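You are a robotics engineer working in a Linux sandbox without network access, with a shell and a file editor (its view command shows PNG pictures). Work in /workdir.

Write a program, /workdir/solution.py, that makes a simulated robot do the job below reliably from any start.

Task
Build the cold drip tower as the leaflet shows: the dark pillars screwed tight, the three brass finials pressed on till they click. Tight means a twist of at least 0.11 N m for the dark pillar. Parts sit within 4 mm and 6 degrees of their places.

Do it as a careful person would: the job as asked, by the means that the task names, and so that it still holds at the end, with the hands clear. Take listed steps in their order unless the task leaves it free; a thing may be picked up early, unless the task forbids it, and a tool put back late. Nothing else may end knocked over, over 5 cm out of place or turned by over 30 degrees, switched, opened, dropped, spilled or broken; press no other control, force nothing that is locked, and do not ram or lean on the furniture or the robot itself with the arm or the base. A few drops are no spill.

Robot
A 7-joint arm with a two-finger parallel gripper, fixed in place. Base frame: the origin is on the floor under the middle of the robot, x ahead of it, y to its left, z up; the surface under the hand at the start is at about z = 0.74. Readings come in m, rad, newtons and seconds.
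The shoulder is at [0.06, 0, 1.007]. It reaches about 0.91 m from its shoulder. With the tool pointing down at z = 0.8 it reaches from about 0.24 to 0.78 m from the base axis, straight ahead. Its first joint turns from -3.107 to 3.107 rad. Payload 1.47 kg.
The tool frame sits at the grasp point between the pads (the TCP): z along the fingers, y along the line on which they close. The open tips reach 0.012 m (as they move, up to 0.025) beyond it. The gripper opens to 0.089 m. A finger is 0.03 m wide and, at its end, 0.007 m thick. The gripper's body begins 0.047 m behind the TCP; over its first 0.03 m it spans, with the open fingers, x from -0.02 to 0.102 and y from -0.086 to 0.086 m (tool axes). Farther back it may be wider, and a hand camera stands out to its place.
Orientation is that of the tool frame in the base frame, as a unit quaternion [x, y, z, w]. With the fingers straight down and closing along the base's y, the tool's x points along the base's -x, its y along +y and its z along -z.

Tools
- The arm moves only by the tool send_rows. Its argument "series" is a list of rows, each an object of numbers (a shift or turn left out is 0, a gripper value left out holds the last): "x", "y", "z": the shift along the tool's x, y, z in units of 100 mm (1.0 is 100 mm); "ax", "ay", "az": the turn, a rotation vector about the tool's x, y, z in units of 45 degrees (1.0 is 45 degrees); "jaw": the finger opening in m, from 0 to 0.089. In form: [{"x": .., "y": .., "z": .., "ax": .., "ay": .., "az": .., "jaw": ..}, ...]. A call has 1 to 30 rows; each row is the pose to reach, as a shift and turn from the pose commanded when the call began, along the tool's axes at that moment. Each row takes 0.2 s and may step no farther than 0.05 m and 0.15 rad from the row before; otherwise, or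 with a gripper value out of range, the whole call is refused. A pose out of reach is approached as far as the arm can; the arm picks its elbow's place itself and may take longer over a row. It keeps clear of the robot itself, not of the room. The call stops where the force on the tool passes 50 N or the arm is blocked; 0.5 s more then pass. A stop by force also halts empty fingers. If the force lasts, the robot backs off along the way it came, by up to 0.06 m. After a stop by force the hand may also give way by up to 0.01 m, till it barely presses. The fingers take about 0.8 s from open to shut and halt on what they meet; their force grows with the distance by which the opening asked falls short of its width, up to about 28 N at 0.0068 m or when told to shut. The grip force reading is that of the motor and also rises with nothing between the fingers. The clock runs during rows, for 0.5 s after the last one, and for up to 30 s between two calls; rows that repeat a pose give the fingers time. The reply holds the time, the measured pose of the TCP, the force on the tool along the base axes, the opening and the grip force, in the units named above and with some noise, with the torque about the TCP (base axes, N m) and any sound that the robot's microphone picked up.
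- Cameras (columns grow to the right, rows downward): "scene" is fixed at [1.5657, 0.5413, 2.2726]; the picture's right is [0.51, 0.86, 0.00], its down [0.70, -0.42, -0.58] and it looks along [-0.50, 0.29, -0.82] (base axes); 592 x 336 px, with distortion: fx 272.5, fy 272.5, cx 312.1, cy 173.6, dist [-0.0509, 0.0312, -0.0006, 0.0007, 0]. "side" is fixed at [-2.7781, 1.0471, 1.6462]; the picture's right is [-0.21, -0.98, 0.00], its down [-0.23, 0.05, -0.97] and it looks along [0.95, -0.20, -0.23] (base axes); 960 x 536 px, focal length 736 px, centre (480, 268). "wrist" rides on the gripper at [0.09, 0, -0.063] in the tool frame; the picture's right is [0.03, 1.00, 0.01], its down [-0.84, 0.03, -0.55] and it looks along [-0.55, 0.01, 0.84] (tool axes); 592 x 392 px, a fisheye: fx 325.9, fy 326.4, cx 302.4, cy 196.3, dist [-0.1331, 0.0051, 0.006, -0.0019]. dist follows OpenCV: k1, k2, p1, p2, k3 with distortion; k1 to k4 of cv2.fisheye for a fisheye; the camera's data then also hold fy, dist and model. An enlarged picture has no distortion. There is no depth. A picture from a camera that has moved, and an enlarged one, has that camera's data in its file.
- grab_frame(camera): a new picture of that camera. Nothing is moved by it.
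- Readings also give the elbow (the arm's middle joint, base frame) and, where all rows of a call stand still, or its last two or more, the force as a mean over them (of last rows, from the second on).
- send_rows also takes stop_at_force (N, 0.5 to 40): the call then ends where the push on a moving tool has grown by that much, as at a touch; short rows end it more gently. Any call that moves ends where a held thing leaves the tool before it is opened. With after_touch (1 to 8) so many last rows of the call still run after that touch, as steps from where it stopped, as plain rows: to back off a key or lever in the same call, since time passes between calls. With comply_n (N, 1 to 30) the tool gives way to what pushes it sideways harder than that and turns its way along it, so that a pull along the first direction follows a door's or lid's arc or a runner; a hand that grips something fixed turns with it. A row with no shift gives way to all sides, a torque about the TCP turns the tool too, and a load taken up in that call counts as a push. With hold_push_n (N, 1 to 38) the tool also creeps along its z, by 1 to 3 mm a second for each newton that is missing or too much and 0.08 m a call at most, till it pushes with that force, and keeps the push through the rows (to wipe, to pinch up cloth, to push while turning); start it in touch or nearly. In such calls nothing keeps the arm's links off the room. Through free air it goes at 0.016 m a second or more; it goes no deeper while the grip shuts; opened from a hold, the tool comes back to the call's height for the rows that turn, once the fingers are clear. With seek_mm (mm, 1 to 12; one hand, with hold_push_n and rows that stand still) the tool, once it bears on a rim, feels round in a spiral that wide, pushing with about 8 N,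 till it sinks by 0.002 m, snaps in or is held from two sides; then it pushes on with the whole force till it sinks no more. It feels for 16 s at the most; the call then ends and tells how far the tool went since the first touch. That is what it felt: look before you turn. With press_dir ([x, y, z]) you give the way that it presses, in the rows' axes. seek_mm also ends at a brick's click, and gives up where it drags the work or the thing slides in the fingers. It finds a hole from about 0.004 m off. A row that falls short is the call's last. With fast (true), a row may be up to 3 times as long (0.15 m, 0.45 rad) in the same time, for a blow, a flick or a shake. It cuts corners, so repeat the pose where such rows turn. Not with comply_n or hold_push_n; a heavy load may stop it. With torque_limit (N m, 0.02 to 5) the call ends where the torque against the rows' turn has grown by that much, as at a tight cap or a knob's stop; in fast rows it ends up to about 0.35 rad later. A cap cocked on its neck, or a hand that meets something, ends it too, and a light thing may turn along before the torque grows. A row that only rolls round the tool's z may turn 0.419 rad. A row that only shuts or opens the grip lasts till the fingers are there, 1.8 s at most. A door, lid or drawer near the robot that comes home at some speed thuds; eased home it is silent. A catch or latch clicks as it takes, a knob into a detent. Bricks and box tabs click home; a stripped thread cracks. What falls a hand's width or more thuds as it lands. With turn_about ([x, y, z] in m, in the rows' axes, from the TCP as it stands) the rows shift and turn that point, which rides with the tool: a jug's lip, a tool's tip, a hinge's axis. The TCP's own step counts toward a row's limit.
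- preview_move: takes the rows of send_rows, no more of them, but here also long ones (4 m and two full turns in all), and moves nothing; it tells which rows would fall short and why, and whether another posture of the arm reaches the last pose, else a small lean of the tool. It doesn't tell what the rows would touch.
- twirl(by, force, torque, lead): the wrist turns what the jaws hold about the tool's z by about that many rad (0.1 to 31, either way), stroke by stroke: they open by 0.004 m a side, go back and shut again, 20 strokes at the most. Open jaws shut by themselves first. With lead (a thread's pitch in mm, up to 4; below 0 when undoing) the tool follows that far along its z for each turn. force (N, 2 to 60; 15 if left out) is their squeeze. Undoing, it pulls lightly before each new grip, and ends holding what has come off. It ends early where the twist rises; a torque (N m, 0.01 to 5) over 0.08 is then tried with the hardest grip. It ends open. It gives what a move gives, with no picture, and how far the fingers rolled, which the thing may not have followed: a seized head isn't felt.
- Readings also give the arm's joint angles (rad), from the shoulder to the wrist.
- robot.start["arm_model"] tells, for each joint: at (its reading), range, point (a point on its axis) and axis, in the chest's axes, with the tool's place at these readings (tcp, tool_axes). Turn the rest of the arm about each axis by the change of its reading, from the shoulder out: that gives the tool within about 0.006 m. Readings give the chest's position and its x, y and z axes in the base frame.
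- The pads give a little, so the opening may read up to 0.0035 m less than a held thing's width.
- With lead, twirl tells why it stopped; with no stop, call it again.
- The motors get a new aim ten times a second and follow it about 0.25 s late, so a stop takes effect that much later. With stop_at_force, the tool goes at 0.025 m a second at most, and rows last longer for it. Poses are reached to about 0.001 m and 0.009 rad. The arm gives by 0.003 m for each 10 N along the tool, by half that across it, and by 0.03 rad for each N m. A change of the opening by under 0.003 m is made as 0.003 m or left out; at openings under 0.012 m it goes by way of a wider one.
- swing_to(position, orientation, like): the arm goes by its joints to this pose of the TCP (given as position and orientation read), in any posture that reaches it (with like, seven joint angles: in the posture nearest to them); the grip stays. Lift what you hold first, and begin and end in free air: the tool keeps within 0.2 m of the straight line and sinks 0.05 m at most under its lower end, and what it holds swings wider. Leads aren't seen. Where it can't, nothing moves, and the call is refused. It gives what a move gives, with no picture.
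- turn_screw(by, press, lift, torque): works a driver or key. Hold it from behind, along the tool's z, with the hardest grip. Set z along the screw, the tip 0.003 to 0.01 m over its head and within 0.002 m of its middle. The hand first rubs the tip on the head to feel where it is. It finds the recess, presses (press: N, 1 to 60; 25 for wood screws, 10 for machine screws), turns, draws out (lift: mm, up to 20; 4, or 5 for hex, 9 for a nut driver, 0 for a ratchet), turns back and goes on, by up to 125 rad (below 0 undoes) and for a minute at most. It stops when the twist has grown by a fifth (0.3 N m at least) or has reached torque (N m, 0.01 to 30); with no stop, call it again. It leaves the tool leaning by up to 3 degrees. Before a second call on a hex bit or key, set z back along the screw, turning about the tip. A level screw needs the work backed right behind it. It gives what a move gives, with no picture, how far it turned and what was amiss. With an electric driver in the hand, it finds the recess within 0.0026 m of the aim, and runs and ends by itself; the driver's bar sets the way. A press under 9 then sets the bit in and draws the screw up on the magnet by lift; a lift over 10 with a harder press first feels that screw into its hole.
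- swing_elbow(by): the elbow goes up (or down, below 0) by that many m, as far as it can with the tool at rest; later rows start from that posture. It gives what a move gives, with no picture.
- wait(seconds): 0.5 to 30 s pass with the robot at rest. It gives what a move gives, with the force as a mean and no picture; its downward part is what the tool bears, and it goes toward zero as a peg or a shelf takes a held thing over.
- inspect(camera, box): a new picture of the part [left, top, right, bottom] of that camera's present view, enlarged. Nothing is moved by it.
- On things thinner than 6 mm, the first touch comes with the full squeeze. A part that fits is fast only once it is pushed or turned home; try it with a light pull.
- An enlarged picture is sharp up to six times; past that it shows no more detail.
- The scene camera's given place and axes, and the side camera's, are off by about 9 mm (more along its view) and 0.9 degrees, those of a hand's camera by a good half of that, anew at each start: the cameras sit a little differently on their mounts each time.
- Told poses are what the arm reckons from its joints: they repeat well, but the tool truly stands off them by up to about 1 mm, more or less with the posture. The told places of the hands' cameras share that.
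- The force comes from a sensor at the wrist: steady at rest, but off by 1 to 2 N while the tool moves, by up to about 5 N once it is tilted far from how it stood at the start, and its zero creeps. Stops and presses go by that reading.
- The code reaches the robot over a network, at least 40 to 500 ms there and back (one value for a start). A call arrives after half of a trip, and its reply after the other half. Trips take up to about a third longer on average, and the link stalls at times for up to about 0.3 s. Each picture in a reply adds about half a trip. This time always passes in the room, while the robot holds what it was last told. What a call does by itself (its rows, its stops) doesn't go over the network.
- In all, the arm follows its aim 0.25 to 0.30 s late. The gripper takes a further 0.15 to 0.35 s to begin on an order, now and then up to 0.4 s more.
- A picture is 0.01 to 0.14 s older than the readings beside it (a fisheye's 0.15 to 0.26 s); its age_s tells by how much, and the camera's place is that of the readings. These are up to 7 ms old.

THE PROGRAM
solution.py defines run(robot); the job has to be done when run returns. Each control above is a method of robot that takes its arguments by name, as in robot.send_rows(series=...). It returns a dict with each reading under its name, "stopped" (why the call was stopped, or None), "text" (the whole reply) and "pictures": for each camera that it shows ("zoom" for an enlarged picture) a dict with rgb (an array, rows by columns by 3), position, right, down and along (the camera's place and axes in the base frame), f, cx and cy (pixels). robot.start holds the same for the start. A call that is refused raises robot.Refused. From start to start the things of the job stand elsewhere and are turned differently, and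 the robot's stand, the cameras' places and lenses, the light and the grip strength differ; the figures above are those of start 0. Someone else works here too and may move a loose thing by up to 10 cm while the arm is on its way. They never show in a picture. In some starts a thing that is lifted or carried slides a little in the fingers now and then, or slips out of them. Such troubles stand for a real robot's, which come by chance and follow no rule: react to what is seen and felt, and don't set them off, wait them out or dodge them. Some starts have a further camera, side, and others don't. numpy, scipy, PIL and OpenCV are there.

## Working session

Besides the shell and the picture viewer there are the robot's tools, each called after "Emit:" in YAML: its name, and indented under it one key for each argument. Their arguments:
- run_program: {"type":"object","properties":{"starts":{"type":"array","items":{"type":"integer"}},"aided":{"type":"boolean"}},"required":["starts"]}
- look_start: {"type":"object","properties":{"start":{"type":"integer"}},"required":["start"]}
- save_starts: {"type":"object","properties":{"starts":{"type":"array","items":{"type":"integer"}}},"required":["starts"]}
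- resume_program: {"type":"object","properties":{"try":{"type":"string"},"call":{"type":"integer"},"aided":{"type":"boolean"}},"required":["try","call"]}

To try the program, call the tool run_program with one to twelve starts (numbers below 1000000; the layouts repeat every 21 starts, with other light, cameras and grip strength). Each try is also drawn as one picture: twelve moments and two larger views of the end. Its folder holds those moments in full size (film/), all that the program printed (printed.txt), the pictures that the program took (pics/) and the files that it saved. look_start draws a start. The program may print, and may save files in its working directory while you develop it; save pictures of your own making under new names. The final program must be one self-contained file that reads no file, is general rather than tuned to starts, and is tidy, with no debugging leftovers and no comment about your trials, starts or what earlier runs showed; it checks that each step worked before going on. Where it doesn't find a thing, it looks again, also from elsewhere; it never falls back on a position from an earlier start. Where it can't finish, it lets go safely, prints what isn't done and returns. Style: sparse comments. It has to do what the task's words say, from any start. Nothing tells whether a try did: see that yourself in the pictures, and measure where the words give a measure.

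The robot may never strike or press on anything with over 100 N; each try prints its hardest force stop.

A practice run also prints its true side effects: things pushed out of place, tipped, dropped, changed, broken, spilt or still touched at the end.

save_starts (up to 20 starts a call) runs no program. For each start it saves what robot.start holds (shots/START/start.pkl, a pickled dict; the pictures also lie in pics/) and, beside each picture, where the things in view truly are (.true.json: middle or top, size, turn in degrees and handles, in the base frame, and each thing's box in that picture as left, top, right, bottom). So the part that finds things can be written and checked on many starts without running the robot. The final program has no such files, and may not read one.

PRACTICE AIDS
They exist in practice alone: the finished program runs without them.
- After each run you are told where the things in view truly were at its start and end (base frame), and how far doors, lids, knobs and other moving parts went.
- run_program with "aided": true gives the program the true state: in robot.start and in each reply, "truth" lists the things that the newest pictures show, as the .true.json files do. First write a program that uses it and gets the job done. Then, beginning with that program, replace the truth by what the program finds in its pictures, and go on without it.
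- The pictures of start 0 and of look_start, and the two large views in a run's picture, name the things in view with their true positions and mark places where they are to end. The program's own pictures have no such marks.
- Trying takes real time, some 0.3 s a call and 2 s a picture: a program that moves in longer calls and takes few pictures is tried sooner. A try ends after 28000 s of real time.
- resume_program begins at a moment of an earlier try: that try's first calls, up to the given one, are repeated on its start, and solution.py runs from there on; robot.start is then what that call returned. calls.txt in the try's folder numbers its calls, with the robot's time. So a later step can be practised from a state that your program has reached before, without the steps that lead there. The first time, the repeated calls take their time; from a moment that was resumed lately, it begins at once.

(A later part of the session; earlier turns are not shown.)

```bash
cd /workdir && cat src/30_arm.py src/40_hand.py
```

```text
# ---------------------------------------------------------------- the arm

OPEN = 0.089
# Balls about the wrist: back along the forearm, along the elbow's axis, along the wrist's, to the tool's, along that; radius.
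LINKS = MM * np.array([(0, 0, 0, 0, 0, 52), (0, 0, -65, 0, 0, 50), (60, 0, -75, 0, 0, 42), (115, 0, -55, 0, 0, 42),
                       (160, 0, -5, 0, 0, 50), (215, 0, 0, 0, 0, 50), (280, 0, 0, 0, 0, 58), (290, -70, 0, 0, 0, 65),
                       (0, 0, 15, 0, 0, 52), (0, 0, 15, 76, -10, 52), (0, 0, 0, 76, 0, 52), (0, 0, 0, 76, 50, 50)])
MAST = [post([-0.115, 0.185, 0], 1.5, 0.025), post([-0.08, 0.185, 1.46], 0.15, 0.1)]   # the robot's own, with its head


class Arm:
    """Kinematics of the arm, used to try motions before they are made."""

    def __init__(self, start):
        model, chest = start["arm_model"], np.array(start["chest position"])
        self.at = np.array(model["at"])
        self.low, self.high = np.array(model["range"]).T
        self.points = np.array(model["point"] + [model["tcp"]]) + chest
        self.axes = unit(np.array(model["axis"]))
        self.tool = Rotation.from_matrix(np.array(model["tool_axes"]).T).as_matrix()
        self.skew = np.array([np.cross(np.eye(3), axis) for axis in self.axes])
        self.shoulder = self.points[0]

    def forward(self, joints):
        """Joint points with the TCP last, joint axes, and the tool's axes."""
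        change = (joints - self.at)[:, None, None]
        turns = np.eye(3) + np.sin(change) * self.skew + (1 - np.cos(change)) * self.skew @ self.skew
        frames = np.array(list(itertools.accumulate(turns, np.matmul)))
        links = np.einsum("nij,nj->ni", frames, np.diff(self.points, axis=0))
        points = np.cumsum(np.vstack([self.shoulder, links]), 0)
        return points, np.einsum("nij,nj->ni", frames, self.axes), frames[-1] @ self.tool

    def pose(self, joints):
        points, _, axes = self.forward(joints)
        return points[-1], axes

    def azimuth(self, point):
        return bearing(point - self.shoulder)

    def reach(self, point):
        return norm((point - self.shoulder)[..., :2])

    def place(self, azimuth, reach, height):
        return at_height(self.shoulder + reach * heading(azimuth), height)

    def attitude(self, pose):
        """The tool's roll and its leans outwards and sideways, as seen from the shoulder."""
        axes = turn(-self.azimuth(pose[0]) * UP) @ pose[1]
        lean = turn_onto(-UP, axes[:, 2])
        sideways, inward, _ = turn_of(lean)
        return bearing(lean.T @ axes[:, 0]), -inward, sideways

    def solve(self, pose, seed=None, elbow=0.0):
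        """The joints for the pose, onward from the seed or else with the elbow turned this far aside; or None."""
        roll, outward, sideways = self.attitude(pose)
        guess = [self.azimuth(pose[0]) - 0.6 * elbow, 0.2, elbow, 1.7, sideways, 1.3 - 0.5 * outward, -roll]
        joints, free = np.array(guess if seed is None else seed), (np.arange(7) != 2) | (seed is not None)
        for _ in range(25):
            points, pivots, tool = self.forward(joints)
            error = np.r_[pose[0] - points[-1], 0.3 * turn_of(pose[1] @ tool.T)]
            if norm(error) < 0.3 * MM:
                return joints
            jacobian = np.c_[np.cross(pivots, points[-1] - points[:7]), 0.3 * pivots][free]
            step = np.linalg.solve(jacobian @ jacobian.T + 1e-4 * np.eye(free.sum()), jacobian @ error)
            joints[free] += step / max(1, 2 * np.abs(step).max())
        return None

    def comfortable(self, joints):
        """Whether every joint has room to spare, with the elbow and the wrist not stretched."""
        return np.all((joints > self.low + 0.12) & (joints < self.high - 0.12)) and joints[3] > 0.65 and joints[5] > 0.15

    def swing(self, start, end, step):
        """Postures from start to end, between which the hand moves by about this step."""
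        shares = np.linspace(0, 1, 9)
        poses = [self.pose(start + share * (end - start)) for share in shares]
        pace = max(max(norm(a[0] - b[0]), 0.2 * norm(turn_of(a[1].T @ b[1]))) for a, b in zip(poses, poses[1:]))
        return np.linspace(start, end, int(pace / shares[1] / step) + 2)[1:]

    def balls(self, joints):
        """The forearm and the wrist, which bulge sideways along the axes of their joints."""
        points, axes, _ = self.forward(joints)
        frame = np.array([-axes[4], axes[3], axes[5], np.cross(axes[6], axes[5]), axes[6]])
        return np.c_[points[5] + LINKS[:, :5] @ frame, LINKS[:, 5]]


def fingertip(opening):
    """How far the tips reach beyond the TCP at this opening."""
    return np.sqrt(0.055 ** 2 - (opening / 2 - 0.009) ** 2) - 0.030


def finger_corners(opening):
    sections = [(x, y, -back) for back, thick in ((0, 8), (42, 17)) for x in (-15.5, 15.5) for y in (0, thick)]
    return np.array(sections) * MM + [0, opening / 2, fingertip(opening)]


def finger_balls(opening):
    half, tip = opening / 2 / MM, fingertip(opening) / MM
    finger = [(x, half + 3.5, tip - back, 4) for x in (-12, 0, 12) for back in (4, 12)]
    finger += [(x, half + size, tip - back, size) for x in (-9, 9) for back, size in ((22, 6), (33, 8))]
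    finger += [(0, half + 14, tip - 47, 15), (0, half + 25, tip - 62, 16), (0, half / 2 + 35, tip / 2 - 76, 18)]
    return np.array(finger) * MM


def hand_balls(opening):
    """The gripper with its camera as balls (x, y, z, radius) in the tool frame."""
    body = np.array([(0, 0, -67, 20), (0, 22, -105, 40), (0, -22, -105, 40), (0, 0, -145, 44), (0, 0, -195, 46),
                     (0, 0, -247, 50), (95, 0, -75, 30), (68, 0, -110, 14), (45, 0, -135, 14),
                     (-50, 12, -112, 22), (-50, -12, -112, 22), (-50, 0, -135, 22)]) * MM
    finger = finger_balls(min(opening, OPEN))
    return np.vstack([finger, finger * [1, -1, 1, 1], body])


# ---------------------------------------------------------------- moving

MARGIN = 15 * MM
SLIDE = 25 * MM                # room under a carried part, should it slide in the fingers
CRUISE = 0.11                  # the height over the table that longer ways keep to
VIAS = [(0.6, 0.35), (0.3, 0.35), (0.48, 0.48), (0.38, 0.56)]   # reaches and heights by which a way may lead


class Room:
    """All that the hand has to keep clear of."""

    def __init__(self):
        self.table = 0.74
        self.fixtures = []
        self.racks = []            # low posts where wood was seen beside a part
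        self.homes = []            # the parts as they were first seen
        self.loose = []
        self.tower = []

    @property
    def plate(self):
        """The topmost of the base and the shelves in the tower."""
        return [part for part in self.tower if part.kind.holes][-1]

    def move_tower(self, plate):
        before = self.plate.foot, self.plate.axes
        for part in self.tower:
            part.update(part.seen_from(before).carried((plate.foot, plate.axes)))

    def cylinders(self, without=None):
        parts = [part.cylinders() for part in self.loose + self.tower if part is not without]
        return np.vstack([post(np.zeros(3), self.table, 2)] + MAST + self.fixtures + self.racks + parts)


class Hand:
    def __init__(self, robot, room):
        self.robot, self.room, self.arm = robot, room, Arm(robot.start)
        self.held = None           # the part in the fingers, in the tool frame
        self.clamp = 0.0           # the opening at which they closed on it
        self.sounds = ""
        self.note(robot.start)

    def note(self, reading):
        self.reading = reading
        self.pose = np.array(reading["position"]), Rotation.from_quat(reading["orientation"]).as_matrix()
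        self.aim = self.pose
        self.opening = reading["grip_width"]
        self.joints = np.array(reading["joint angles"])
        self.sounds += " ".join(line for line in reading["text"].splitlines() if line.startswith("heard"))
        if self.held and self.opening < self.clamp - 5 * MM:
            raise Trouble(f"the {self.held.kind.name} slipped from the fingers")

    @property
    def load(self):
        return [self.held.carried(self.pose)] if self.held else []

    @property
    def snapped(self):
        return "snap" in self.sounds or "click" in self.sounds

    def rows(self, poses):
        (origin, axes), spin, rows = self.aim, np.zeros(3), []
        for place, tool in poses:
            short = turn_of(axes.T @ tool)
            spin = min((short, short - 2 * np.pi * unit(short + 1e-12)), key=lambda option: norm(option - spin))
            step = np.r_[(place - origin) @ axes / 0.1, spin / (np.pi / 4)]
            rows.append(dict(zip(("x", "y", "z", "ax", "ay", "az"), step.tolist())))
        return rows

    def follow(self, poses, jaw=None, **options):
        """Goes through the poses, a row each; tells whether it got to the end."""
        for first in range(0, len(poses), 30):
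            batch = poses[first:first + 30]
            rows = self.rows(batch)
            if jaw is not None:
                rows[0]["jaw"] = float(np.clip(jaw, 0, OPEN))
            self.note(self.robot.send_rows(series=rows, **options))
            if self.reading["stopped"] or "hold_push_n" in options:
                return False
            self.aim = batch[-1]
        return True

    def line(self, goal, step=0.03, **options):
        return self.follow(between(self.aim, goal, step) + [goal], **options)

    def feel(self, shift, force=4, step=4 * MM):
        """Shifts gently; tells whether it touched something on the way."""
        start, way = self.aim, unit(shift)
        touched = not self.line(shifted(start, shift), step, stop_at_force=force)
        if touched:
            self.aim = shifted(start, (self.pose[0] - start[0]) @ way * way)
        return touched

    def settle(self, goal, point=np.zeros(3)):
        """Goes to the goal and trims the pose until this point of the tool frame is in place."""
        if not self.line(goal, 5 * MM, stop_at_force=5):
            raise Trouble("the hand met something in its way")
        for gain in (0.8, 0.6, 0.5):
            error = goal[0] + goal[1] @ point - self.pose[0] - self.pose[1] @ point
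            skew = turn_of(goal[1] @ self.pose[1].T)
            if norm(error[:2]) < 0.5 * MM and abs(error[2]) < 1.2 * MM and norm(skew) < 0.008:
                break
            axes = turn(gain * skew * (norm(skew) > 0.005)) @ self.aim[1]
            self.line((self.aim[0] + gain * error + (self.aim[1] - axes) @ point, axes))

    def grip(self, opening):
        self.follow([self.aim] * 2, jaw=opening)

    def rest(self):
        """Lets the arm come to a standstill, since pictures are older than the readings."""
        self.follow([self.aim])

    def balls(self, opening=None):
        """The hand and what it holds, with the fingers both as they are and at this opening."""
        balls = [hand_balls(width) for width in (self.opening, opening) if width is not None]
        return np.vstack(balls + [self.held.balls()] if self.held else balls)

    def posture(self, pose, cylinders, seed=None, elbows=(0, 0.6, -0.6, 1.1, -1.1)):
        """Joints for the pose that keep the arm clear, with the elbow turned aside where it has to be; or None."""
        for elbow in elbows if seed is None else (0,):
            joints = self.arm.solve(pose, seed, elbow)
            easy = joints is not None and self.arm.comfortable(joints)
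            if easy and clearance(self.arm.balls(joints), cylinders) > MARGIN:
                return joints
            if not easy and not elbow:
                break
        return None

    def trace(self, poses):
        """The joints with which the arm would end after these rows; None if it would not stay clear."""
        joints, cylinders = self.joints, self.room.cylinders()
        for pose in poses:
            if (joints := self.posture(pose, cylinders, joints)) is None:
                break
        return joints

    def fits(self, pose, opening=None, seed=None):
        cylinders = self.room.cylinders()
        return clearance(carried(self.balls(opening), pose), cylinders) > MARGIN and self.posture(pose, cylinders, seed) is not None

    def approaches(self, pose, joints, balls, cylinders):
        """Postures in free air from which the hand comes straight down to this pose."""
        tightest = min(clearance(carried(balls, pose), cylinders) - MM, 3 * MM)
        for rise in np.arange(0, 0.4, 0.02):
            raised = shifted(pose, rise * UP)
            gap = clearance(carried(balls, raised), cylinders)
            joints = self.posture(raised, cylinders, joints)
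            if joints is None or gap < tightest:
                return
            if gap > MARGIN:
                yield joints

    def free(self, postures, balls, cylinders, caution=0.0):
        """Whether a motion through these postures is clear, the more so where it is fast."""
        return all(clearance(np.vstack([carried(balls, self.arm.pose(joints)), self.arm.balls(joints)]), cylinders)
                   > 0.9 * MARGIN + caution * min(k, len(postures) - 1 - k, 5) / 5 for k, joints in enumerate(postures))

    def route(self, goal, seed, balls, caution, slide, floor):
        """Postures of the shortest clear way of this form: straight up, by the joints above the floor, straight down."""
        arm, cylinders, vias = self.arm, self.room.cylinders(), []
        ends = list(self.approaches(goal, seed, balls, cylinders))[::2]
        starts = [arm.solve(shifted(self.aim, rise * UP), self.joints) for rise in np.arange(0, 0.64, 0.045) ** 2]
        for pose, (reach, height) in itertools.product((self.aim, goal), VIAS):
            azimuth = arm.azimuth(pose[0])
            for axes in pose[1], tool_axes(azimuth + np.clip(arm.attitude(pose)[0], -2.5, 2.5)):
                vias.append(self.posture((arm.place(azimuth, reach, self.room.table + height), axes), cylinders, elbows=[0]))
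        cylinders[0, 6] += floor
        cylinders[:, 2] += slide
        starts, ends, vias = ([joints for joints in postures if joints is not None and self.free([joints], balls, cylinders)]
                              for postures in (starts, ends, vias))
        nodes, reached = ends + vias + starts, set()
        places = [arm.pose(joints)[0] for joints in nodes]
        queue = [(norm(places[k] - self.aim[0]), [k]) for k in range(len(ends + vias), len(nodes))]
        while queue:
            cost, way = heapq.heappop(queue)
            here = way[-1]
            swing = arm.swing(nodes[way[-2]], nodes[here], 0.02) if len(way) > 1 and here not in reached else []
            if here in reached or not self.free(swing, balls, cylinders, caution):
                continue
            if here < len(ends):
                return [nodes[k] for k in way]
            reached.add(here)
            for k in range(len(ends + vias)):
                length = norm(places[k] - places[here]) + 0.1 * np.abs(nodes[k] - nodes[here]).max() + 0.05
                heapq.heappush(queue, (cost + length + (k < len(ends)) * norm(places[k] - goal[0]), way + [k]))
        return None

    def lowest(self, place, axes, balls, cylinders):
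        """The lowest pose over this place at which the hand can carry a part."""
        pose = at_height(place, self.room.table + 0.7), axes
        while (gap := clearance(carried(balls, pose), cylinders)) > MARGIN:
            pose = shifted(pose, -max(gap - MARGIN, 5 * MM) * UP)
        return shifted(pose, (SLIDE + MARGIN - gap) * UP)

    def low_way(self, goal, roll, step=0.02):
        """The cost and poses of a way that keeps the held part close over the table, where a fall does least harm."""
        arm, cylinders, balls, (origin, axes) = self.arm, self.room.cylinders(), self.balls(), self.aim
        chord = at_height(goal[0] - origin, 0)
        count, aside = int(norm(chord) / step) + 1, step * unit(np.cross(chord, UP))
        cells = list(itertools.product(range(-3, count + 1), range(-2, 8)))
        places = origin + cells @ np.array([chord / count, aside * np.sign(aside @ (origin - arm.shoulder))])
        angles = arm.azimuth(places) - arm.azimuth(origin) + roll * np.clip(1.3 * np.array(cells)[:, 0] / count, 0, 1)
        poses = [self.lowest(place, turn(angle * UP) @ axes, balls, cylinders) for place, angle in zip(places, angles)]
        rises = np.array([9 if self.posture(pose, cylinders, elbows=[0]) is None else max(pose[0][2] - origin[2], -0.02) for pose in poses])
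        lengths = cdist(places, places)
        risks = (lengths + np.abs(rises - rises[:, None])) * (np.maximum(rises, rises[:, None]) + 0.05)
        costs, onward = dijkstra(risks * (lengths < 1.5 * step), indices=cells.index((count, 0)), return_predecessors=True)
        way = [cells.index((0, 0))]
        while onward[way[-1]] >= 0:
            way.append(onward[way[-1]])
        rises = ndimage.grey_closing(ndimage.maximum_filter1d(rises[way], 3), 5)
        rises = rises[:np.flatnonzero(rises < rises[len(way) // 3:].min() + 0.03)[-1] + 1]
        poses = [(places[k] + rise * UP, poses[k][1]) for k, rise in zip(way, rises)]
        return (costs[way[0]], poses) if self.trace(poses) is not None else (np.inf, [])

    def swing(self, end):
        """Goes by the joints, in stretches short enough to stay near the straight line."""
        stages = np.linspace(self.joints, end, int(np.abs(end - self.joints)[:6].max()) + 2)
        for before, joints in zip(stages, stages[1:]):
            position, axes = self.arm.pose(joints)
            try:
                self.note(self.robot.swing_to(position=position.tolist(), like=joints.tolist(),
                                              orientation=Rotation.from_matrix(axes).as_quat().tolist()))
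            except self.robot.Refused:
                self.follow([self.arm.pose(posture) for posture in self.arm.swing(before, joints, 0.025)])
            if self.reading["stopped"]:
                return False
            self.aim = position, axes
        return True

    def travel(self, goal, opening=None, seed=None):
        """Goes to the goal through free air, gently with a part; the fingers take their opening once they are clear."""
        arm, balls, step = self.arm, self.balls(opening), 0.025 if self.held else 0.04
        distance = norm((goal[0] - self.aim[0])[:2])
        if self.held and distance > 0.15:
            rolls = arm.attitude(goal)[0] - arm.attitude(self.aim)[0], 0
            low = min((self.low_way(goal, roll) for roll in rolls), key=lambda way: way[0])[1]
            if low and self.follow([pose for leg in zip([self.aim] + low, low + low[-1:]) for pose in between(*leg, 0.03)]):
                distance = 0
        terms = itertools.product((0.025, 0), (SLIDE, 0) if self.held else (0,), (CRUISE, 0) if distance > 0.05 else (0,))
        way = next(filter(None, (self.route(goal, seed, balls, *term) for term in terms)), None)
        if not way:
            raise Trouble("there is no clear way for the hand")
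        up, down = between(self.aim, arm.pose(way[0]), step), between(arm.pose(way[-1]), goal, step)
        legs = [[arm.pose(joints) for joints in arm.swing(start, end, step)] for start, end in zip(way, way[1:])]
        rows = [pose for leg in [up, *legs, down] for pose in leg + leg[-1:]]
        if self.held and (joints := self.trace(rows)) is not None and abs(joints[2] - way[-1][2]) < 0.6:
            arrived = self.follow(rows)
        else:
            arrived = self.is_at(up[-1]) or self.follow(up)
            if not self.held and opening is not None and abs(self.opening - opening) > 3 * MM:
                self.grip(opening)
            arrived = arrived and all(map(self.swing, way[1:])) and (self.is_at(goal) or self.follow(down))
        if not arrived or not self.is_at(goal):
            raise Trouble(f"the hand was held up: {self.reading['stopped'] or 'the arm falls short'}")

    def is_at(self, pose):
        return norm(self.pose[0] - pose[0]) < 5 * MM and norm(turn_of(pose[1].T @ self.pose[1])) < 0.03
```

```bash
cd /workdir && cat dev/hooks.py dev/mk.sh dev/rp.py dev/s.sh dev/ln.sh dev/ed.py; ls runs | tail -20
```

```text
# ======== practice hooks
import pickle, time, traceback, os
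np.set_printoptions(suppress=True, linewidth=200)
_f = lambda v, k=1e3, n=1: str(np.round(np.asarray(v, float) * k, n).tolist()).replace(' ', '')
class _Robot:
    def __init__(s, r): s.r = r; s.start = r.start; s.Refused = r.Refused; s.n = 0; s.truth = r.start.get('truth'); s.log = open('log.txt', 'w')
    def __getattr__(s, name):
        def call(**k):
            s.n += 1
            r = getattr(s.r, name)(**k)
            if r.get('truth'): s.truth = r['truth']
            who = '>'.join(f.name for f in traceback.extract_stack()[:-1] if f.name in _NAMES)[-44:]
            if name == 'preview_move' and ('short by' in r['text']): _say('  preview', s.n, r['text'][:160])
            if 'position' in r:
                std = ('time_s', 'position', 'orientation', 'force', 'torque', 'grip_', 'joint', 'elbow', 'chest', 'mean force', 'truth')
                extra = ' '.join(l for l in r['text'].split('\n') if not l.startswith(std))
                opts = {a: b for a, b in k.items() if a not in ('series', 'press_dir', 'position', 'orientation', 'like')}
                print(f"#{s.n} {r['time_s']:.0f}s {who} {name if name != 'send_rows' else len(k['series'])} {opts or ''} p{_f(r['position'])} F{_f(r.get('mean force', r['force']), 1)} T{_f(r['torque'], 1, 2)} w{r['grip_width']*1e3:.1f} q{_f(r['joint angles'], 1)} {extra[:260]}", file=s.log, flush=True)
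                if name == 'twirl' or 'heard' in extra or 'reach' in extra or (r['stopped'] and 'stop_at_force' not in k): _say('  ' + name, s.n, k.get('hold_push_n', ''), _f(r['force'], 1), extra[:120])
            return r
        return call
_NAMES = {n for c in (Builder, Eye, Hand) for n in vars(c)} - {'build', 'install', 'follow', 'line'}
_R = None; _plain = Eye.view
def _say(*a):
    print(*a, file=_R.log, flush=True)
def _draw(v, parts, name):
    im = np.asarray(v.picture['rgb'])[..., ::-1].copy(); im[v.clear < 0.5, 0] = 120
    for p in parts:
        for u in outline(p, v, 3)[0][0]:
            if abs(u).max() < 5000: cv2.circle(im, tuple(int(x) for x in np.round(u * 8)), 7, (255, 0, 255), -1, cv2.LINE_AA, 3)
    cv2.imwrite(f'v{_R.n:04d}_{name}.jpg', im)
def _wrap(cls, name, after):
    old = getattr(cls, name)
    def new(self, *a, **k):
        pre = copy.deepcopy(a[0].foot) if a and isinstance(a[0], Part) else copy.copy(getattr(getattr(self, 'hand', None), 'held', None))
        r = old(self, *a, **k); after(self, r, pre, *a); return r
    setattr(cls, name, new)
def _view(s, v, pre, p):
    s.last = v; v.file = os.path.abspath(f'p{_R.n:04d}.pkl')
    q = dict(p); q['rgb'] = cv2.imencode('.png', p['rgb'])[1]
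    pickle.dump(dict(q, pose=s.hand.pose, jaw=s.hand.opening, q=s.hand.joints, mount=s.mount, state=_state(s.room, s, s.hand)), open(f'p{_R.n:04d}.pkl', 'wb'))
_short = lambda p: p.kind.name.split()[0 if 'pillar' in p.kind.name else -1]
_last = [0]; _refine = refine
def refine(*a, **k):
    r = _refine(*a, **k); _last[0] = r.score; return r
_D = lambda p: p and (round(float(p.score), 2), _f(p.middle, 1e3, 0), int(np.degrees(p.tilt)))
def _seek(s, r, pre, *a):
    _say('  seek', _R.n, 'done')
def _strays(s, r, pre, *a):
    _say('  strays', _R.n, [_D(p) for p in r])
_views = []; _hunt = hunt
def hunt(p, v, *a):
    r = _hunt(p, v, *a); _views[:] = [v, r]; return r
def _examine(s, r, pre, p, *a):
    _draw(s.last, [r] if r else _views[1][:1] if _views else [], 'exam_' + _short(p)); _say('  examine', _R.n, _short(p), _D(p), '->', _D(r), '' if r or not _views else [_D(x) for x in _views[1][:1]]); _views.clear()
def _confirm(s, r, pre, p, *a):
    _draw(s.last, [r or p], 'see_' + _short(p)); _say('  confirm', _R.n, _short(p), r and (round(float(r.score), 2), _f(r.middle), 'moved', _f(r.foot - pre), 'axis', _f(r.axis, 1, 3)))
def _measure(s, r, pre, p, *a):
    r, p = bool(r), r or p.placed(p.foot, score=_last[0])
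    _draw(s.last, [p], 'tower_' + _short(p)); _say('  measure', _R.n, _short(p), r, round(float(p.score), 2), _f(p.foot), 'moved', _f(p.foot - pre), 'axis', _f(p.axis[:2], 1, 3), 'spin', _f(bearing(p.axes[:, 0]), 57.3))
def _held(s, r, pre, *a):
    h = s.hand.held; _draw(s.last, [h.carried(s.hand.pose)], 'held_' + _short(h)); _say('  held', _R.n, _short(h), round(float(h.score), 2), 'foot moved', _f(h.foot - pre.foot), 'turned', _f(turn_of(h.axes @ pre.axes.T), 1, 3))
def _stock(s, r, pre, *a):
    _say('  stock', [(_short(p), round(float(p.score), 2), _f(p.middle[:2], 1e3, 0)) for p in s.room.loose])
def _cal(s, r, pre, *a):
    _say('  cal', len(a[1]), _f(s.mount), 'base', _f(r.foot), round(r.size * 1e3, 4))
_P = lambda p: p and (p.kind.name, p.size, p.foot, p.axes, p.score)
_K = {k.name: k for k in KIT + [BASE]}
_U = lambda t: t and Part(_K[t[0]], *t[1:])
def _state(room, eye, hand):
    return dict(table=room.table, fixtures=room.fixtures, loose=[_P(p) for p in room.loose], tower=[_P(p) for p in room.tower], mount=eye.mount, neutral=eye.neutral, held=_P(hand.held), aim=hand.aim, n=_R.n, homes=[_P(p) for p in room.homes], stations=[(pose, os.path.basename(v.file)) for pose, v in eye.stations])
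for _n, _a in (('view', _view), ('confirm', _confirm), ('measure', _measure), ('measure_held', _held), ('take_stock', _stock), ('seek', _seek), ('strays', _strays), ('examine', _examine), ('calibrate', _cal)): _wrap(Eye, _n, _a)
_grasp = Builder.grasp
def _grasped(s, p, pose, w):
    h = p.seen_from(pose); lean = angle_between(pose[1][:, 2], -UP); pitch = np.arctan2(h.axis[0], -h.axis[2])
    if lean > 0.2 or p.lying and p.kind is not FINIAL: _say('  grasp', _R.n, _short(p), f'lean {lean:.2f} pitch {pitch:.2f} w {w*1e3:.0f}')
    return _grasp(s, p, pose, w)
Builder.grasp = _grasped
_note = Hand.note
def _noted(s, r):
    try: _note(s, r)
    except Trouble:
        p = s.load[0]; _say('  SLIP', _R.n, _short(p), f'h {(p.bottom - s.room.table)*1e3:.0f} d {norm((p.foot - s.room.tower[0].foot)[:2])*1e3:.0f} w {s.opening*1e3:.0f}'); raise
Hand.note = _noted
_al = Builder.aligned
def _aligned(s, t):
    s.hand.goal = _al(s, t); return s.hand.goal
Builder.aligned = _aligned
_feel = Hand.feel
def _felt(s, *a, **k):
    r = _feel(s, *a, **k)
    if traceback.extract_stack()[-2].name == 'lower': _say('  lowered', _R.n, r, _f(s.pose[0] - s.goal[0]), 'F', _f(s.reading['force'], 1))
    return r
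Hand.feel = _felt
_init = Trouble.__init__
def _trouble(s, *a): _init(s, *a); _say('  TROUBLE', _R.n, *a)
Trouble.__init__ = _trouble
class _Stop(BaseException): pass
_install = Builder.install
def _inst(s, seat):
    k = len(s.room.tower)
    pickle.dump(_state(s.room, s.eye, s.hand), open(f'state{k}.pkl', 'wb')); _say(f'STEP {k} {seat.kind.name} after call {_R.n} cpu {time.process_time():.0f}')
    if k > _LAST: raise _Stop
    return _install(s, seat)
Builder.install = _inst
_run = run
def run(robot):
    global _R
    _R = _Robot(robot)
    try:
        if _RESUME:
            st = pickle.load(open(_RESUME, 'rb')); first = pickle.load(open(os.path.dirname(_RESUME) + '/start.pkl', 'rb')); now = _R.start; _R.start = first
            pickle.dump(first, open('start.pkl', 'wb'))
            def survey(eye):
                room, hand = eye.room, eye.hand; hand.note(now); _R.n = st['n']
                room.table, room.fixtures, room.loose, room.tower = st['table'], st['fixtures'], [_U(p) for p in st['loose']], [_U(p) for p in st['tower']]
                eye.mount, eye.neutral, hand.held, hand.aim = st['mount'], st['neutral'], _U(st['held']), st['aim']; eye.lens.remount(eye.mount)
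                room.homes = [_U(p) for p in st['homes']]
                for pose, name in st['stations']:
                    p = pickle.load(open(os.path.dirname(_RESUME) + '/' + name, 'rb')); pickle.dump(p, open(name, 'wb')); p['rgb'] = cv2.imdecode(p['rgb'], 1)
                    keep = hand.pose, hand.opening; hand.pose, hand.opening = p['pose'], p['jaw']; eye.stations.append((pose, _plain(eye, p))); hand.pose, hand.opening = keep; eye.stations[-1][1].file = name
            Eye.survey = survey
        else:
            pickle.dump(dict(robot.start), open('start.pkl', 'wb'))
        _run(_R); _say('END', _R.n)
    except _Stop: pass
    except Exception: _say(traceback.format_exc()); print(traceback.format_exc().splitlines()[-1])
#!/bin/bash
# [DROP=p] mk.sh LAST [try step]
cd /workdir
R=None; [ -n "$2" ] && R="'/workdir/runs/$2/state$3.pkl'" && grep "^STEP $3 " runs/$2/log.txt
( cat src/*.py; echo; echo "_LAST=$1; _RESUME=$R; _DROP=${DROP:-0}"; cat dev/hooks.py; [ -n "$DROP" ] && cat dev/drops.py ) > solution.py; python3 -c "exec(open('solution.py').read())"
exec(open('/workdir/dev/off.py').read())
_U=lambda t:t and Part(KINDS[t[0]],*t[1:]); _say=print
_f = lambda v, k=1e3, n=1: str(np.round(np.asarray(v, float) * k, n).tolist()).replace(' ', '')
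def rdir(run): return sorted(glob.glob(f'/workdir/runs/{run}')+glob.glob(f'/workdir/runs/{run}_*'))[0]
def builder(run,st,stations=False):
    class R: start=pickle.load(open(rdir(run)+'/start.pkl','rb'))
    if isinstance(st,int): st=pickle.load(open(rdir(run)+f'/state{st}.pkl','rb'))
    b=Builder(R); room,eye,hand=b.room,b.eye,b.hand
    room.table, room.fixtures, room.loose, room.tower = st['table'], st['fixtures'], [_U(p) for p in st['loose']], [_U(p) for p in st['tower']]
    eye.mount, eye.neutral, hand.held, hand.aim = st['mount'], st['neutral'], _U(st['held']), st['aim']; eye.lens.remount(eye.mount); hand.pose=hand.aim
    room.homes=[_U(p) for p in st.get('homes',[])]
    for pose,name in st.get('stations',[]) if stations else []:
        p=pickle.load(open(rdir(run)+'/'+name,'rb')); p['rgb']=cv2.imdecode(p['rgb'],1); hand.pose,hand.opening=p['pose'],p['jaw']; eye.stations.append((pose,eye.view(p))); hand.pose=hand.aim
    return b
def replay(run,n):
    p=pickle.load(open(rdir(run)+f'/p{n:04d}.pkl','rb')); p['rgb']=cv2.imdecode(p['rgb'],1); b=builder(run,p['state'])
    b.hand.pose,b.hand.opening,b.hand.joints=p['pose'],p['jaw'],p['q']; b.v=b.eye.view(p); b.eye.zoom=lambda *a,**k:b.v; b.eye.frame=lambda:b.v
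    return b
#!/bin/bash
python3 /workdir/dev/sm.py "$@" | sed "s/'//g; s/\.0\([],]\)/\1/g; s/<send_rows[^>]*held thing[^>]*>//g; s/TROUBLE/T/g; s/examine/ex/g; s/ the / /g; s/\(brass\|glass\|round\|coffee\|drip\) //g; s/, / /g; s/ -> /→/g"
#!/bin/bash
# ln.sh run from to [width]: all log lines between two calls
awk -v a=$2 -v b=$3 '/^#/{n=substr($1,2)+0} n>=a && n<=b' /workdir/runs/$1/log.txt | sed "s/'//g; s/, / /g; s/ T\[[^]]*\]//; s/look_down_on>hover>//; s/>go_along//; s/stopped in row \([0-9]*\): the force on the tool changed.*/touch\1/; s/stop_at_force: //" | cut -c1-${4:-170}
def edit(p, *pairs):
    import glob
    p=glob.glob(f'/workdir/src/*{p}.py')[0] if '/' not in p else p
    s=open(p).read()
    for a,b in pairs:
        if isinstance(a,tuple):
            i=s.index(a[0]); j=s.index(a[1],i) if a[1] else len(s); s=s[:i]+b+s[j:]
        else:
            assert s.count(a)==1,(s.count(a),a); s=s.replace(a,b)
    open(p,'w').write(s)
031_start16
031_start20
032_start20
032_start42
032_start44
032_start48
032_start57
032_start58
033_start48
034_start20
034_start42
034_start48
035_start30
035_start43
035_start45
035_start46
035_start47
035_start51
035_start53
035_start60
```

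```bash
cd /workdir && dev/ln.sh 035_start53 205 262 200; grep -n "examine\|strays\|seek\|TROUBLE\|SLIP" runs/035_start53/log.txt | grep -v '^[0-9]*:#' | head -40 | cut -c1-220
```

```text
#205 548s secure>seen_seated>measure>zoom>rest 1  p[566.5,-138.1,934.0] F[-0.5,-0.1,-0.1] w89.0 q[-0.3,0.2,0.0,1.9,-0.0,1.1,-0.6] 
  measure 206 carafe True 0.91 [566.5,-139.3,765.6] moved [-0.9,-0.5,0.0] axis [-0.0,0.0] spin 70.2
STEP 5 round shelf after call 206 cpu 79
#207 549s fetch>check_studs>go>travel 2  p[566.6,-138.7,983.9] F[-0.3,0.0,-0.2] w89.0 q[-0.3,0.2,0.0,1.8,-0.0,1.2,-0.6] 
#208 550s fetch>check_studs>go>travel>swing swing_to  p[566.2,-152.0,1020.9] F[-0.2,-0.1,-0.2] w89.0 q[-0.3,0.2,-0.0,1.7,0.0,1.3,-0.7] 
#209 551s fetch>check_studs>measure>zoom>rest 1  p[566.3,-152.2,1020.8] F[-0.3,-0.1,-0.0] w89.0 q[-0.3,0.2,-0.0,1.7,0.0,1.3,-0.7] 
  measure 210 dark True 0.92 [575.3,-68.9,754.9] moved [-0.7,-0.7,0.0] axis [-0.001,0.001] spin -29.9
#211 552s fetch>check_studs>measure>zoom>rest 1  p[566.3,-152.2,1020.9] F[-0.3,-0.1,0.0] w89.0 q[-0.3,0.2,-0.0,1.7,0.0,1.3,-0.7] 
  measure 212 dark True 0.86 [500.9,-165.6,755.0] moved [0.1,0.2,0.0] axis [-0.0,0.001] spin 60.0
#213 553s fetch>check_studs>measure>zoom>rest 1  p[566.3,-152.2,1020.9] F[-0.3,-0.1,0.0] w89.0 q[-0.3,0.2,-0.0,1.7,0.0,1.3,-0.7] 
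  measure 214 dark True 0.92 [621.8,-181.7,754.9] moved [-0.3,-0.5,0.0] axis [-0.001,0.0] spin 20.2
#215 555s fetch>locate>travel>swing swing_to  p[607.0,63.8,930.7] F[-0.3,0.6,0.3] w89.0 q[0.1,0.3,-0.0,1.8,0.1,1.0,-0.2] 
#216 556s fetch>locate>travel 1  p[607.4,62.6,891.9] F[-0.4,-0.3,-0.1] w89.0 q[0.1,0.3,-0.0,1.9,0.1,0.9,-0.2] 
#217 556s fetch>locate>confirm>zoom>rest 1  p[607.0,62.6,891.5] F[-0.5,-0.2,0.1] w89.0 q[0.1,0.3,-0.0,1.9,0.1,0.9,-0.2] 
  confirm 218 shelf (0.98 [597.2,114.9,754.9] moved [-0.6,0.1,-1.2] axis [-0.072,-0.121,0.99])
#219 558s fetch>pick>grasp>hover>travel>swing swing_to  p[579.0,162.7,890.9] F[-0.7,0.2,0.1] w89.0 q[0.3,0.3,-0.0,2.0,0.1,0.8,-0.1] 
#220 563s fetch>pick>grasp>settle 22 {5} p[578.9,160.0,790.0] F[-0.3,-0.1,0.3] w89.0 q[0.3,0.4,0.0,2.0,0.2,0.6,-0.2] 
#221 565s fetch>pick>grasp>feel 5 {4} p[579.4,161.4,774.1] F[-0.3,-0.3,0.2] w89.0 q[0.3,0.5,0.0,2.0,0.2,0.5,-0.2] 
#222 567s fetch>pick>grasp>grip 2  p[579.4,161.4,774.5] F[-0.5,-0.3,0.4] w70.4 q[0.3,0.5,0.0,2.0,0.2,0.5,-0.2] 
#223 569s fetch>pick>feel 7 {8} p[577.5,158.0,804.6] F[-0.4,-0.3,-1.4] w70.4 q[0.3,0.4,0.0,2.0,0.2,0.6,-0.2] 
#224 572s put>bring>hover>travel 10  p[670.7,51.8,877.2] F[-0.6,0.0,-1.5] w70.4 q[0.1,0.5,-0.1,1.7,0.2,0.9,-0.2] 
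#225 576s put>bring>hover>travel 20  p[613.9,-102.3,1006.1] F[-0.1,0.2,0.0] w49.9 q[0.1,0.3,-0.3,1.6,0.1,1.3,0.7] stopped in row 16: the held thing left the tool; the commanded pose is now the measure
  send_rows 225  [-0.1,0.2,0.0] stopped in row 16: the held thing left the tool; the commanded pose is now the measured one
  TROUBLE 225 the round shelf slipped from the fingers
  SLIP 225 shelf h 249 d 8 w 50
#226 577s recover>still_holding>grip 2  p[613.8,-102.4,1006.2] F[-0.2,-0.0,0.1] w0.0 q[0.1,0.3,-0.3,1.6,0.1,1.3,0.7] 
#227 579s recover>release>grip 2  p[613.8,-102.4,1006.1] F[-0.2,-0.1,0.1] w12.2 q[0.1,0.3,-0.3,1.6,0.1,1.3,0.7] 
#228 580s recover>release 4  p[613.8,-102.1,1026.0] F[-0.3,0.0,-0.1] w12.2 q[0.1,0.3,-0.3,1.5,0.1,1.3,0.7] 
#229 582s recover>check_tower>look_at>go>travel>grip 2  p[613.8,-102.0,1025.8] F[-0.2,-0.1,0.1] w88.3 q[0.1,0.3,-0.3,1.5,0.1,1.3,0.7] 
#230 584s recover>check_tower>look_at>go>travel>swing swing_to  p[584.0,-160.0,977.5] F[-0.3,0.1,0.1] w88.3 q[-0.3,0.3,0.0,1.7,-0.0,1.2,-0.0] 
#231 585s recover>check_tower>frame>rest 1  p[584.1,-159.9,977.4] F[-0.2,0.1,0.1] w88.3 q[-0.3,0.3,0.0,1.7,-0.0,1.2,-0.0] 
#233 586s recover>check_tower>track>measure>zoom>rest 1  p[584.1,-159.9,977.5] F[-0.2,0.1,0.1] w88.3 q[-0.3,0.3,0.0,1.7,-0.0,1.2,-0.0] 
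  measure 234 base True 0.58 [566.3,-138.3,735.7] moved [-0.1,-0.0,0.0] axis [0.0,0.0] spin 82.7
#235 588s recover>seek>go>travel>swing swing_to  p[483.1,-243.6,1115.1] F[1.1,0.0,0.9] w88.3 q[-0.5,-0.4,-0.0,2.3,-0.0,0.6,0.0] 
#236 589s recover>seek>frame>rest 1  p[483.1,-243.6,1115.2] F[1.1,-0.1,0.9] w88.3 q[-0.5,-0.4,-0.0,2.3,-0.0,0.6,0.0] 
#238 592s recover>seek>go>travel>swing swing_to  p[603.2,-159.3,1071.1] F[0.8,-0.3,0.8] w88.3 q[-0.4,-0.1,0.1,2.2,0.0,0.4,-0.0] 
#239 593s recover>seek>frame>rest 1  p[603.2,-159.3,1071.1] F[0.8,-0.3,0.9] w88.3 q[-0.4,-0.1,0.1,2.2,0.0,0.4,-0.0] 
#241 595s recover>seek>go>travel>swing swing_to  p[540.2,-84.0,1115.1] F[0.8,-0.4,1.0] w88.3 q[-0.2,-0.4,0.0,2.3,0.0,0.6,-0.0] 
#242 596s recover>seek>frame>rest 1  p[540.5,-84.4,1115.0] F[0.9,-0.3,1.0] w88.3 q[-0.2,-0.4,0.0,2.3,0.0,0.6,-0.0] 
#244 598s recover>seek>go>travel>swing swing_to  p[623.3,54.5,1071.6] F[0.3,-0.4,0.6] w88.3 q[0.1,-0.1,0.0,2.2,0.0,0.4,-0.0] 
#245 600s recover>seek>frame>rest 1  p[623.4,57.0,1071.3] F[0.3,-0.4,0.8] w88.3 q[0.1,-0.1,0.0,2.2,0.0,0.4,-0.0] 
#247 601s recover>seek>go>travel>swing swing_to  p[540.1,86.1,1115.5] F[0.3,-0.5,0.5] w88.3 q[0.2,-0.4,0.0,2.3,0.0,0.6,0.0] 
#248 602s recover>seek>frame>rest 1  p[540.5,85.8,1115.4] F[0.3,-0.4,0.7] w88.3 q[0.2,-0.4,0.0,2.3,0.0,0.6,0.0] 
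  strays 249 [(0.2 [565.0,-74.0,740.0] 23) (0.22 [762.0,-12.0,777.0] 23) (0.24 [587.0,-86.0,811.0] 25) (0.15 [513.0,-152.0,804.0] 36) (0.27 [567.0,-90.0,807.0] 32) (0.13 [540.0,-329.0,773.0] 21)]
#250 620s recover>seek>examine>go>travel>swing swing_to  p[535.6,-96.2,981.2] F[-0.3,0.0,0.1] w88.3 q[-0.2,-0.0,-0.0,2.0,0.1,1.1,2.2] 
#251 621s recover>seek>examine>zoom>rest 1  p[535.6,-95.9,981.4] F[-0.4,-0.1,0.2] w88.3 q[-0.2,-0.0,-0.0,2.0,0.1,1.1,2.2] 
#253 624s recover>seek>examine>go>travel>swing swing_to  p[570.5,-121.0,981.7] F[-0.5,0.0,0.0] w88.3 q[-0.3,0.2,0.0,1.7,0.1,1.3,0.7] 
#254 625s recover>seek>examine>zoom>rest 1  p[570.4,-121.0,981.9] F[-0.5,0.0,0.1] w88.3 q[-0.3,0.2,0.0,1.7,0.1,1.3,0.7] 
#256 627s recover>seek>examine>go>travel>swing swing_to  p[598.6,-84.6,981.1] F[-0.4,0.0,0.3] w88.3 q[-0.2,0.3,0.0,1.6,-0.1,1.3,-0.7] 
#257 628s recover>seek>examine>zoom>rest 1  p[598.6,-84.8,981.6] F[-0.3,-0.0,0.2] w88.3 q[-0.2,0.3,0.0,1.6,-0.1,1.3,-0.7] 
#259 631s recover>seek>examine>go>travel>swing swing_to  p[563.9,-58.7,981.1] F[-0.1,0.0,0.4] w88.3 q[-0.1,0.1,0.1,1.9,-0.1,1.1,-2.2] 
#260 632s recover>seek>examine>zoom>rest 1  p[564.2,-58.7,981.4] F[-0.0,0.0,0.5] w88.3 q[-0.1,0.1,0.1,1.9,-0.1,1.1,-2.2] 
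  examine 261 shelf (0.27 [567.0,-90.0,807.0] 32) -> None [(0.33 [560.0,-122.0,785.0] 23)]
#262 643s recover>seek>examine>go>travel>swing swing_to  p[584.5,-142.3,953.6] F[-0.3,-0.2,0.2] w88.3 q[-0.2,0.2,-0.1,1.8,0.1,1.0,2.2] 
216:  TROUBLE 225 the round shelf slipped from the fingers
217:  SLIP 225 shelf h 249 d 8 w 50
236:  strays 249 [(0.2, '[565.0,-74.0,740.0]', 23), (0.22, '[762.0,-12.0,777.0]', 23), (0.24, '[587.0,-86.0,811.0]', 25), (0.15, '[513.0,-152.0,804.0]', 36), (0.27, '[567.0,-90.0,807.0]', 32), (0.13, '[540.0,-329.0,773.0
245:  examine 261 shelf (0.27, '[567.0,-90.0,807.0]', 32) -> None [(0.33, '[560.0,-122.0,785.0]', 23)]
255:  examine 274 shelf (0.0, '[616.0,-138.0,778.0]', 0) -> None [(0.33, '[575.0,-151.0,776.0]', 21)]
266:  examine 288 shelf (0.0, '[541.0,-95.0,778.0]', 0) -> None [(0.38, '[551.0,-144.0,778.0]', 24)]
277:  examine 302 shelf (0.0, '[541.0,-182.0,778.0]', 0) -> None [(0.4, '[553.0,-149.0,773.0]', 27)]
301:  strays 336 [(0.22, '[762.0,-12.0,780.0]', 23), (0.22, '[762.0,-12.0,777.0]', 23), (0.12, '[559.0,-272.0,758.0]', 2), (0.15, '[655.0,135.0,743.0]', 5), (0.19, '[747.0,-23.0,798.0]', 29), (0.13, '[558.0,-273.0,752.0]
313:  examine 351 shelf (0.0, '[616.0,-138.0,778.0]', 0) -> None [(0.34, '[576.0,-148.0,775.0]', 17)]
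324:  examine 365 shelf (0.0, '[541.0,-95.0,778.0]', 0) -> None [(0.35, '[559.0,-119.0,776.0]', 27)]
335:  examine 379 shelf (0.0, '[541.0,-182.0,778.0]', 0) -> None [(0.39, '[551.0,-147.0,773.0]', 23)]
336:  seek 379 done
360:  TROUBLE 402 the hand met something in its way
373:  TROUBLE 416 the hand met something in its way
413:  TROUBLE 456 the hand was held up: the arm falls short
425:  TROUBLE 468 the hand met something in its way
438:  TROUBLE 482 the round shelf slipped from the fingers
439:  SLIP 482 shelf h 190 d 4 w 0
458:  strays 506 [(0.21, '[755.0,-35.0,787.0]', 25), (0.32, '[347.0,-62.0,819.0]', 17), (0.21, '[485.0,-138.0,803.0]', 31), (0.2, '[754.0,-36.0,787.0]', 25), (0.21, '[363.0,-218.0,778.0]', 49), (0.13, '[488.0,-305.0,818.
467:  examine 518 shelf (0.32, '[347.0,-62.0,819.0]', 17) -> None [(0.28, '[344.0,-53.0,804.0]', 10)]
476:  examine 530 shelf (0.0, '[616.0,-138.0,778.0]', 0) -> None [(0.36, '[577.0,-148.0,769.0]', 13)]
487:  examine 544 shelf (0.0, '[541.0,-95.0,778.0]', 0) -> None [(0.35, '[590.0,-142.0,771.0]', 28)]
498:  examine 558 shelf (0.0, '[541.0,-182.0,778.0]', 0) -> None [(0.41, '[566.0,-153.0,769.0]', 15)]
522:  strays 592 [(0.21, '[367.0,-224.0,825.0]', 18), (0.21, '[485.0,-138.0,803.0]', 31), (0.19, '[762.0,-13.0,780.0]', 33), (0.11, '[501.0,-314.0,782.0]', 26), (0.15, '[749.0,-22.0,797.0]', 32), (0.15, '[644.0,143.0,766
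533:  examine 606 shelf (0.0, '[616.0,-138.0,778.0]', 0) -> None [(0.44, '[577.0,-149.0,771.0]', 18)]
544:  examine 620 shelf (0.0, '[541.0,-95.0,778.0]', 0) -> None [(0.36, '[573.0,-147.0,775.0]', 13)]
555:  examine 634 shelf (0.0, '[541.0,-182.0,778.0]', 0) -> None [(0.42, '[567.0,-154.0,768.0]', 13)]
556:  seek 634 done
594:  strays 684 [(0.18, '[437.0,-127.0,767.0]', 53), (0.2, '[368.0,-228.0,808.0]', 32), (0.12, '[543.0,-324.0,807.0]', 32), (0.2, '[370.0,-230.0,809.0]', 29), (0.28, '[651.0,114.0,808.0]', 43), (0.13, '[418.0,-109.0,774
603:  examine 696 shelf (0.28, '[651.0,114.0,808.0]', 43) -> None [(0.16, '[663.0,153.0,734.0]', 8)]
612:  examine 708 shelf (0.0, '[616.0,-138.0,778.0]', 0) -> None [(0.44, '[577.0,-149.0,771.0]', 18)]
623:  examine 722 shelf (0.0, '[541.0,-95.0,778.0]', 0) -> None [(0.29, '[581.0,-141.0,768.0]', 18)]
634:  examine 736 shelf (0.0, '[541.0,-182.0,778.0]', 0) -> None [(0.41, '[564.0,-151.0,768.0]', 12)]
681:  strays 801 [(0.26, '[462.0,-123.0,775.0]', 48), (0.27, '[347.0,-205.0,765.0]', 35), (0.27, '[369.0,-226.0,812.0]', 36), (0.17, '[436.0,-105.0,816.0]', 31), (0.28, '[358.0,-235.0,796.0]', 39), (0.27, '[369.0,-227.0,
692:  examine 815 shelf (0.0, '[616.0,-138.0,778.0]', 0) -> None [(0.45, '[577.0,-149.0,770.0]', 17)]
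703:  examine 829 shelf (0.0, '[541.0,-95.0,778.0]', 0) -> None [(0.38, '[571.0,-147.0,777.0]', 13)]
714:  examine 843 shelf (0.0, '[541.0,-182.0,778.0]', 0) -> None [(0.41, '[566.0,-153.0,768.0]', 14)]
715:  seek 843 done
744:  strays 884 [(0.21, '[451.0,-137.0,772.0]', 47), (0.31, '[346.0,-256.0,764.0]', 39), (0.16, '[413.0,-110.0,796.0]', 20), (0.1, '[619.0,-304.0,777.0]', 25), (0.28, '[377.0,-229.0,814.0]', 36), (0.26, '[368.0,-231.0,8
753:  examine 896 shelf (0.0, '[616.0,-138.0,778.0]', 0) -> None [(0.44, '[576.0,-145.0,768.0]', 10)]
```

```bash
cd /workdir && cat dev/off.py dev/t_seek.py dev/t_rack.py dev/pic.py dev/drops.py; ls runs/035_start53 | grep -v '^[pv][0-9]'
```

```text
import pickle,glob,sys,time,json,os
sys.path.insert(0,'/workdir/dev')
for f in sorted(glob.glob('/workdir/src/*.py')): exec(compile(open(f).read(),f,'exec'))
from mont import mont
np.set_printoptions(suppress=True,linewidth=200)
def load(path):
    D=pickle.load(open(path,'rb'))
    for p in D['pics'].values(): p['rgb']=cv2.imdecode(p['rgb'],1)
    return D
def mkview(p,mount=np.zeros(6)):
    v=View(p,mount); b=finger_balls(p['jaw']); b=np.vstack([b,b*[1,-1,1,1]]); b[:,:3]=p['pose'][0]+b[:,:3]@p['pose'][1].T; b[:,3]+=0.003; v.hide(b); v.joints=np.array(p['q']); return v
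def draw(v,parts,k=1):
    im=np.asarray(v.picture['rgb'])[...,::-1].copy(); im[v.clear<0.5]//=2; im[v.clear<0.5,0]+=60
    im=cv2.resize(im,None,fx=k,fy=k,interpolation=cv2.INTER_CUBIC)
    for p in parts:
        px=(outline(p,v,3)[0][0]+0.5)*k-0.5
        for u in px:
            if abs(u).max()<5000: cv2.circle(im,tuple(int(x) for x in np.round(u*8)),6,(255,0,255),-1,cv2.LINE_AA,3)
    return im
KINDS={k.name:k for k in [BASE,DARK,PALE,CARAFE,SHELF,TUBE,BASKET,CUP,GLOBE,COVER,FINIAL]}
exec(open('/workdir/dev/rp.py').read())
import re
# t_seek.py run last_frame KIND x y
run,n,kind,x,y=sys.argv[1:6]; ns=sorted(int(x[-8:-4]) for x in glob.glob(rdir(run)+'/p*.pkl')); ns=[k for k in ns if k<=int(n)][-5:]
vs=[replay(run,k).v for k in ns]; st=pickle.load(open(rdir(run)+f'/p{ns[0]:04d}.pkl','rb'))['state']; b=builder(run,st,True); e=b.eye
lost=Part(globals()[kind],b.room.tower[0].size,np.array([float(x)*MM,float(y)*MM,b.room.table+0.04])); cur=[0]
def go(pose):
    cam=pose[0]+pose[1]@e.lens.origin; cur[0]=min(vs,key=lambda v:norm(v.origin-cam)); return norm(cur[0].origin-cam)<0.01
e.go=go; e.frame=lambda:cur[0]
e.examine=lambda g:print('examine',round(g.score,2),_f(g.middle,1e3,0),int(np.degrees(g.tilt)))
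old=e.strays
def strays(l,v,p):
    r=old(l,v,p); print([(round(g.score,2),_f(g.middle,1e3,0)) for g in r]); mont([draw(x,r,1)*(0.3+0.7*x.fresh[...,None]) for x in v],'/tmp/a.png',3,560); return r
e.strays=strays; e.seek(lost)
exec(open('/workdir/dev/rp.py').read())
ims=[]
for a in sys.argv[1:]:
    run,n,kind=a.split(':'); n=int(n); kind=globals()[kind]
    ns=[k for k in sorted(int(x[-8:-4]) for x in glob.glob(rdir(run)+'/p0*.pkl')) if k<=n][-4:]
    bs=[replay(run,k) for k in ns]; b=bs[-1]; vs=iter([x.v for x in bs]); b.eye.zoom=lambda *a,**k:next(vs); b.eye.go=lambda p:True
    line=[l for l in open(rdir(run)+'/log.txt') if l.startswith(f'  examine {n} ')][0]; c=np.array(eval(line.split("'")[1]))/1e3
    part=next((p for p in b.room.loose if p.kind is kind and norm(p.middle-c)<0.003),None) or Part(kind,b.room.tower[0].size,c).pointed(c,UP)
    seen=b.eye.examine(part); print(a,seen and round(seen.score,2),len(b.room.racks))
    im=draw(bs[1].v,[seen] if seen else [])
    for r in b.room.racks: cv2.circle(im,tuple(int(x) for x in bs[1].v.project(r[:3]+0.013*UP)),5,(255,0,0),-1)
    ims.append(im)
mont(ims,'/tmp/a.png',4,330)
import sys,glob,pickle,cv2
sys.path.insert(0,'/workdir/dev')
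from mont import mont
# pic.py cols size run:call ...   (overlay if there is one, else the raw picture)
ims=[]
for a in sys.argv[3:]:
    if ':' in a: r,a=a.split(':')
    n=int(a); d=glob.glob(f'/workdir/runs/{r}')[0]; f=glob.glob(f'{d}/v{n:04d}*')
    if not f: n=max(k for k in [int(x[-8:-4]) for x in glob.glob(f'{d}/p*.pkl')] if k<=n)
    im=cv2.imread(f[-1]) if f else cv2.imdecode(pickle.load(open(f'{d}/p{n:04d}.pkl','rb'))['rgb'],1)[...,::-1].copy()
    h,w=im.shape[:2]
    if h>w: im=cv2.copyMakeBorder(im,0,0,0,h-w,0)
    cv2.putText(im,f'{r} {n}',(4,22),0,0.8,(0,255,255),2); ims.append(im)
mont(ims,'/tmp/a.png',int(sys.argv[1]),int(sys.argv[2]))

# ======== practice: open the fingers somewhere on the way
_rng = np.random.default_rng(int(time.time())); _left = [None]; _dropped = set()
_put = Builder.put
def _putting(s, seat):
    k = len(s.room.tower)
    _left[0] = int(_rng.integers(0, 36)) if k not in _dropped and _rng.random() < _DROP else None; _dropped.add(k)
    try: return _put(s, seat)
    finally: _left[0] = None
Builder.put = _putting
_follow = Hand.follow
def _following(s, poses, jaw=None, **k):
    if _left[0] is None or not s.held or traceback.extract_stack()[-2].name != 'travel': return _follow(s, poses, jaw, **k)
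    n = _left[0]
    if s.held.kind in GLASS: n = min([n] + [max(i - 2, 0) for i, p in enumerate(poses) if s.held.carried(p).bottom > s.room.table + 0.1])
    if n >= len(poses): _left[0] -= len(poses); return _follow(s, poses, jaw, **k)
    _left[0] = None; poses = poses + poses[-1:] * 3; first = max(0, n - 24)
    if first: _follow(s, poses[:first])
    rows = s.rows(poses[first:n + 3]); rows[n - first]['jaw'] = min(OPEN, s.opening + 0.01)
    s.note(_R.send_rows(series=rows)); _say('  DROP'); s.grip(min(OPEN, s.opening + 0.02)); s.grip(0)
    return False
Hand.follow = _following
calls.txt
film
film.png
log.txt
pics
printed.txt
solution.py
start.pkl
state1.pkl
state2.pkl
state3.pkl
state4.pkl
state5.pkl
```

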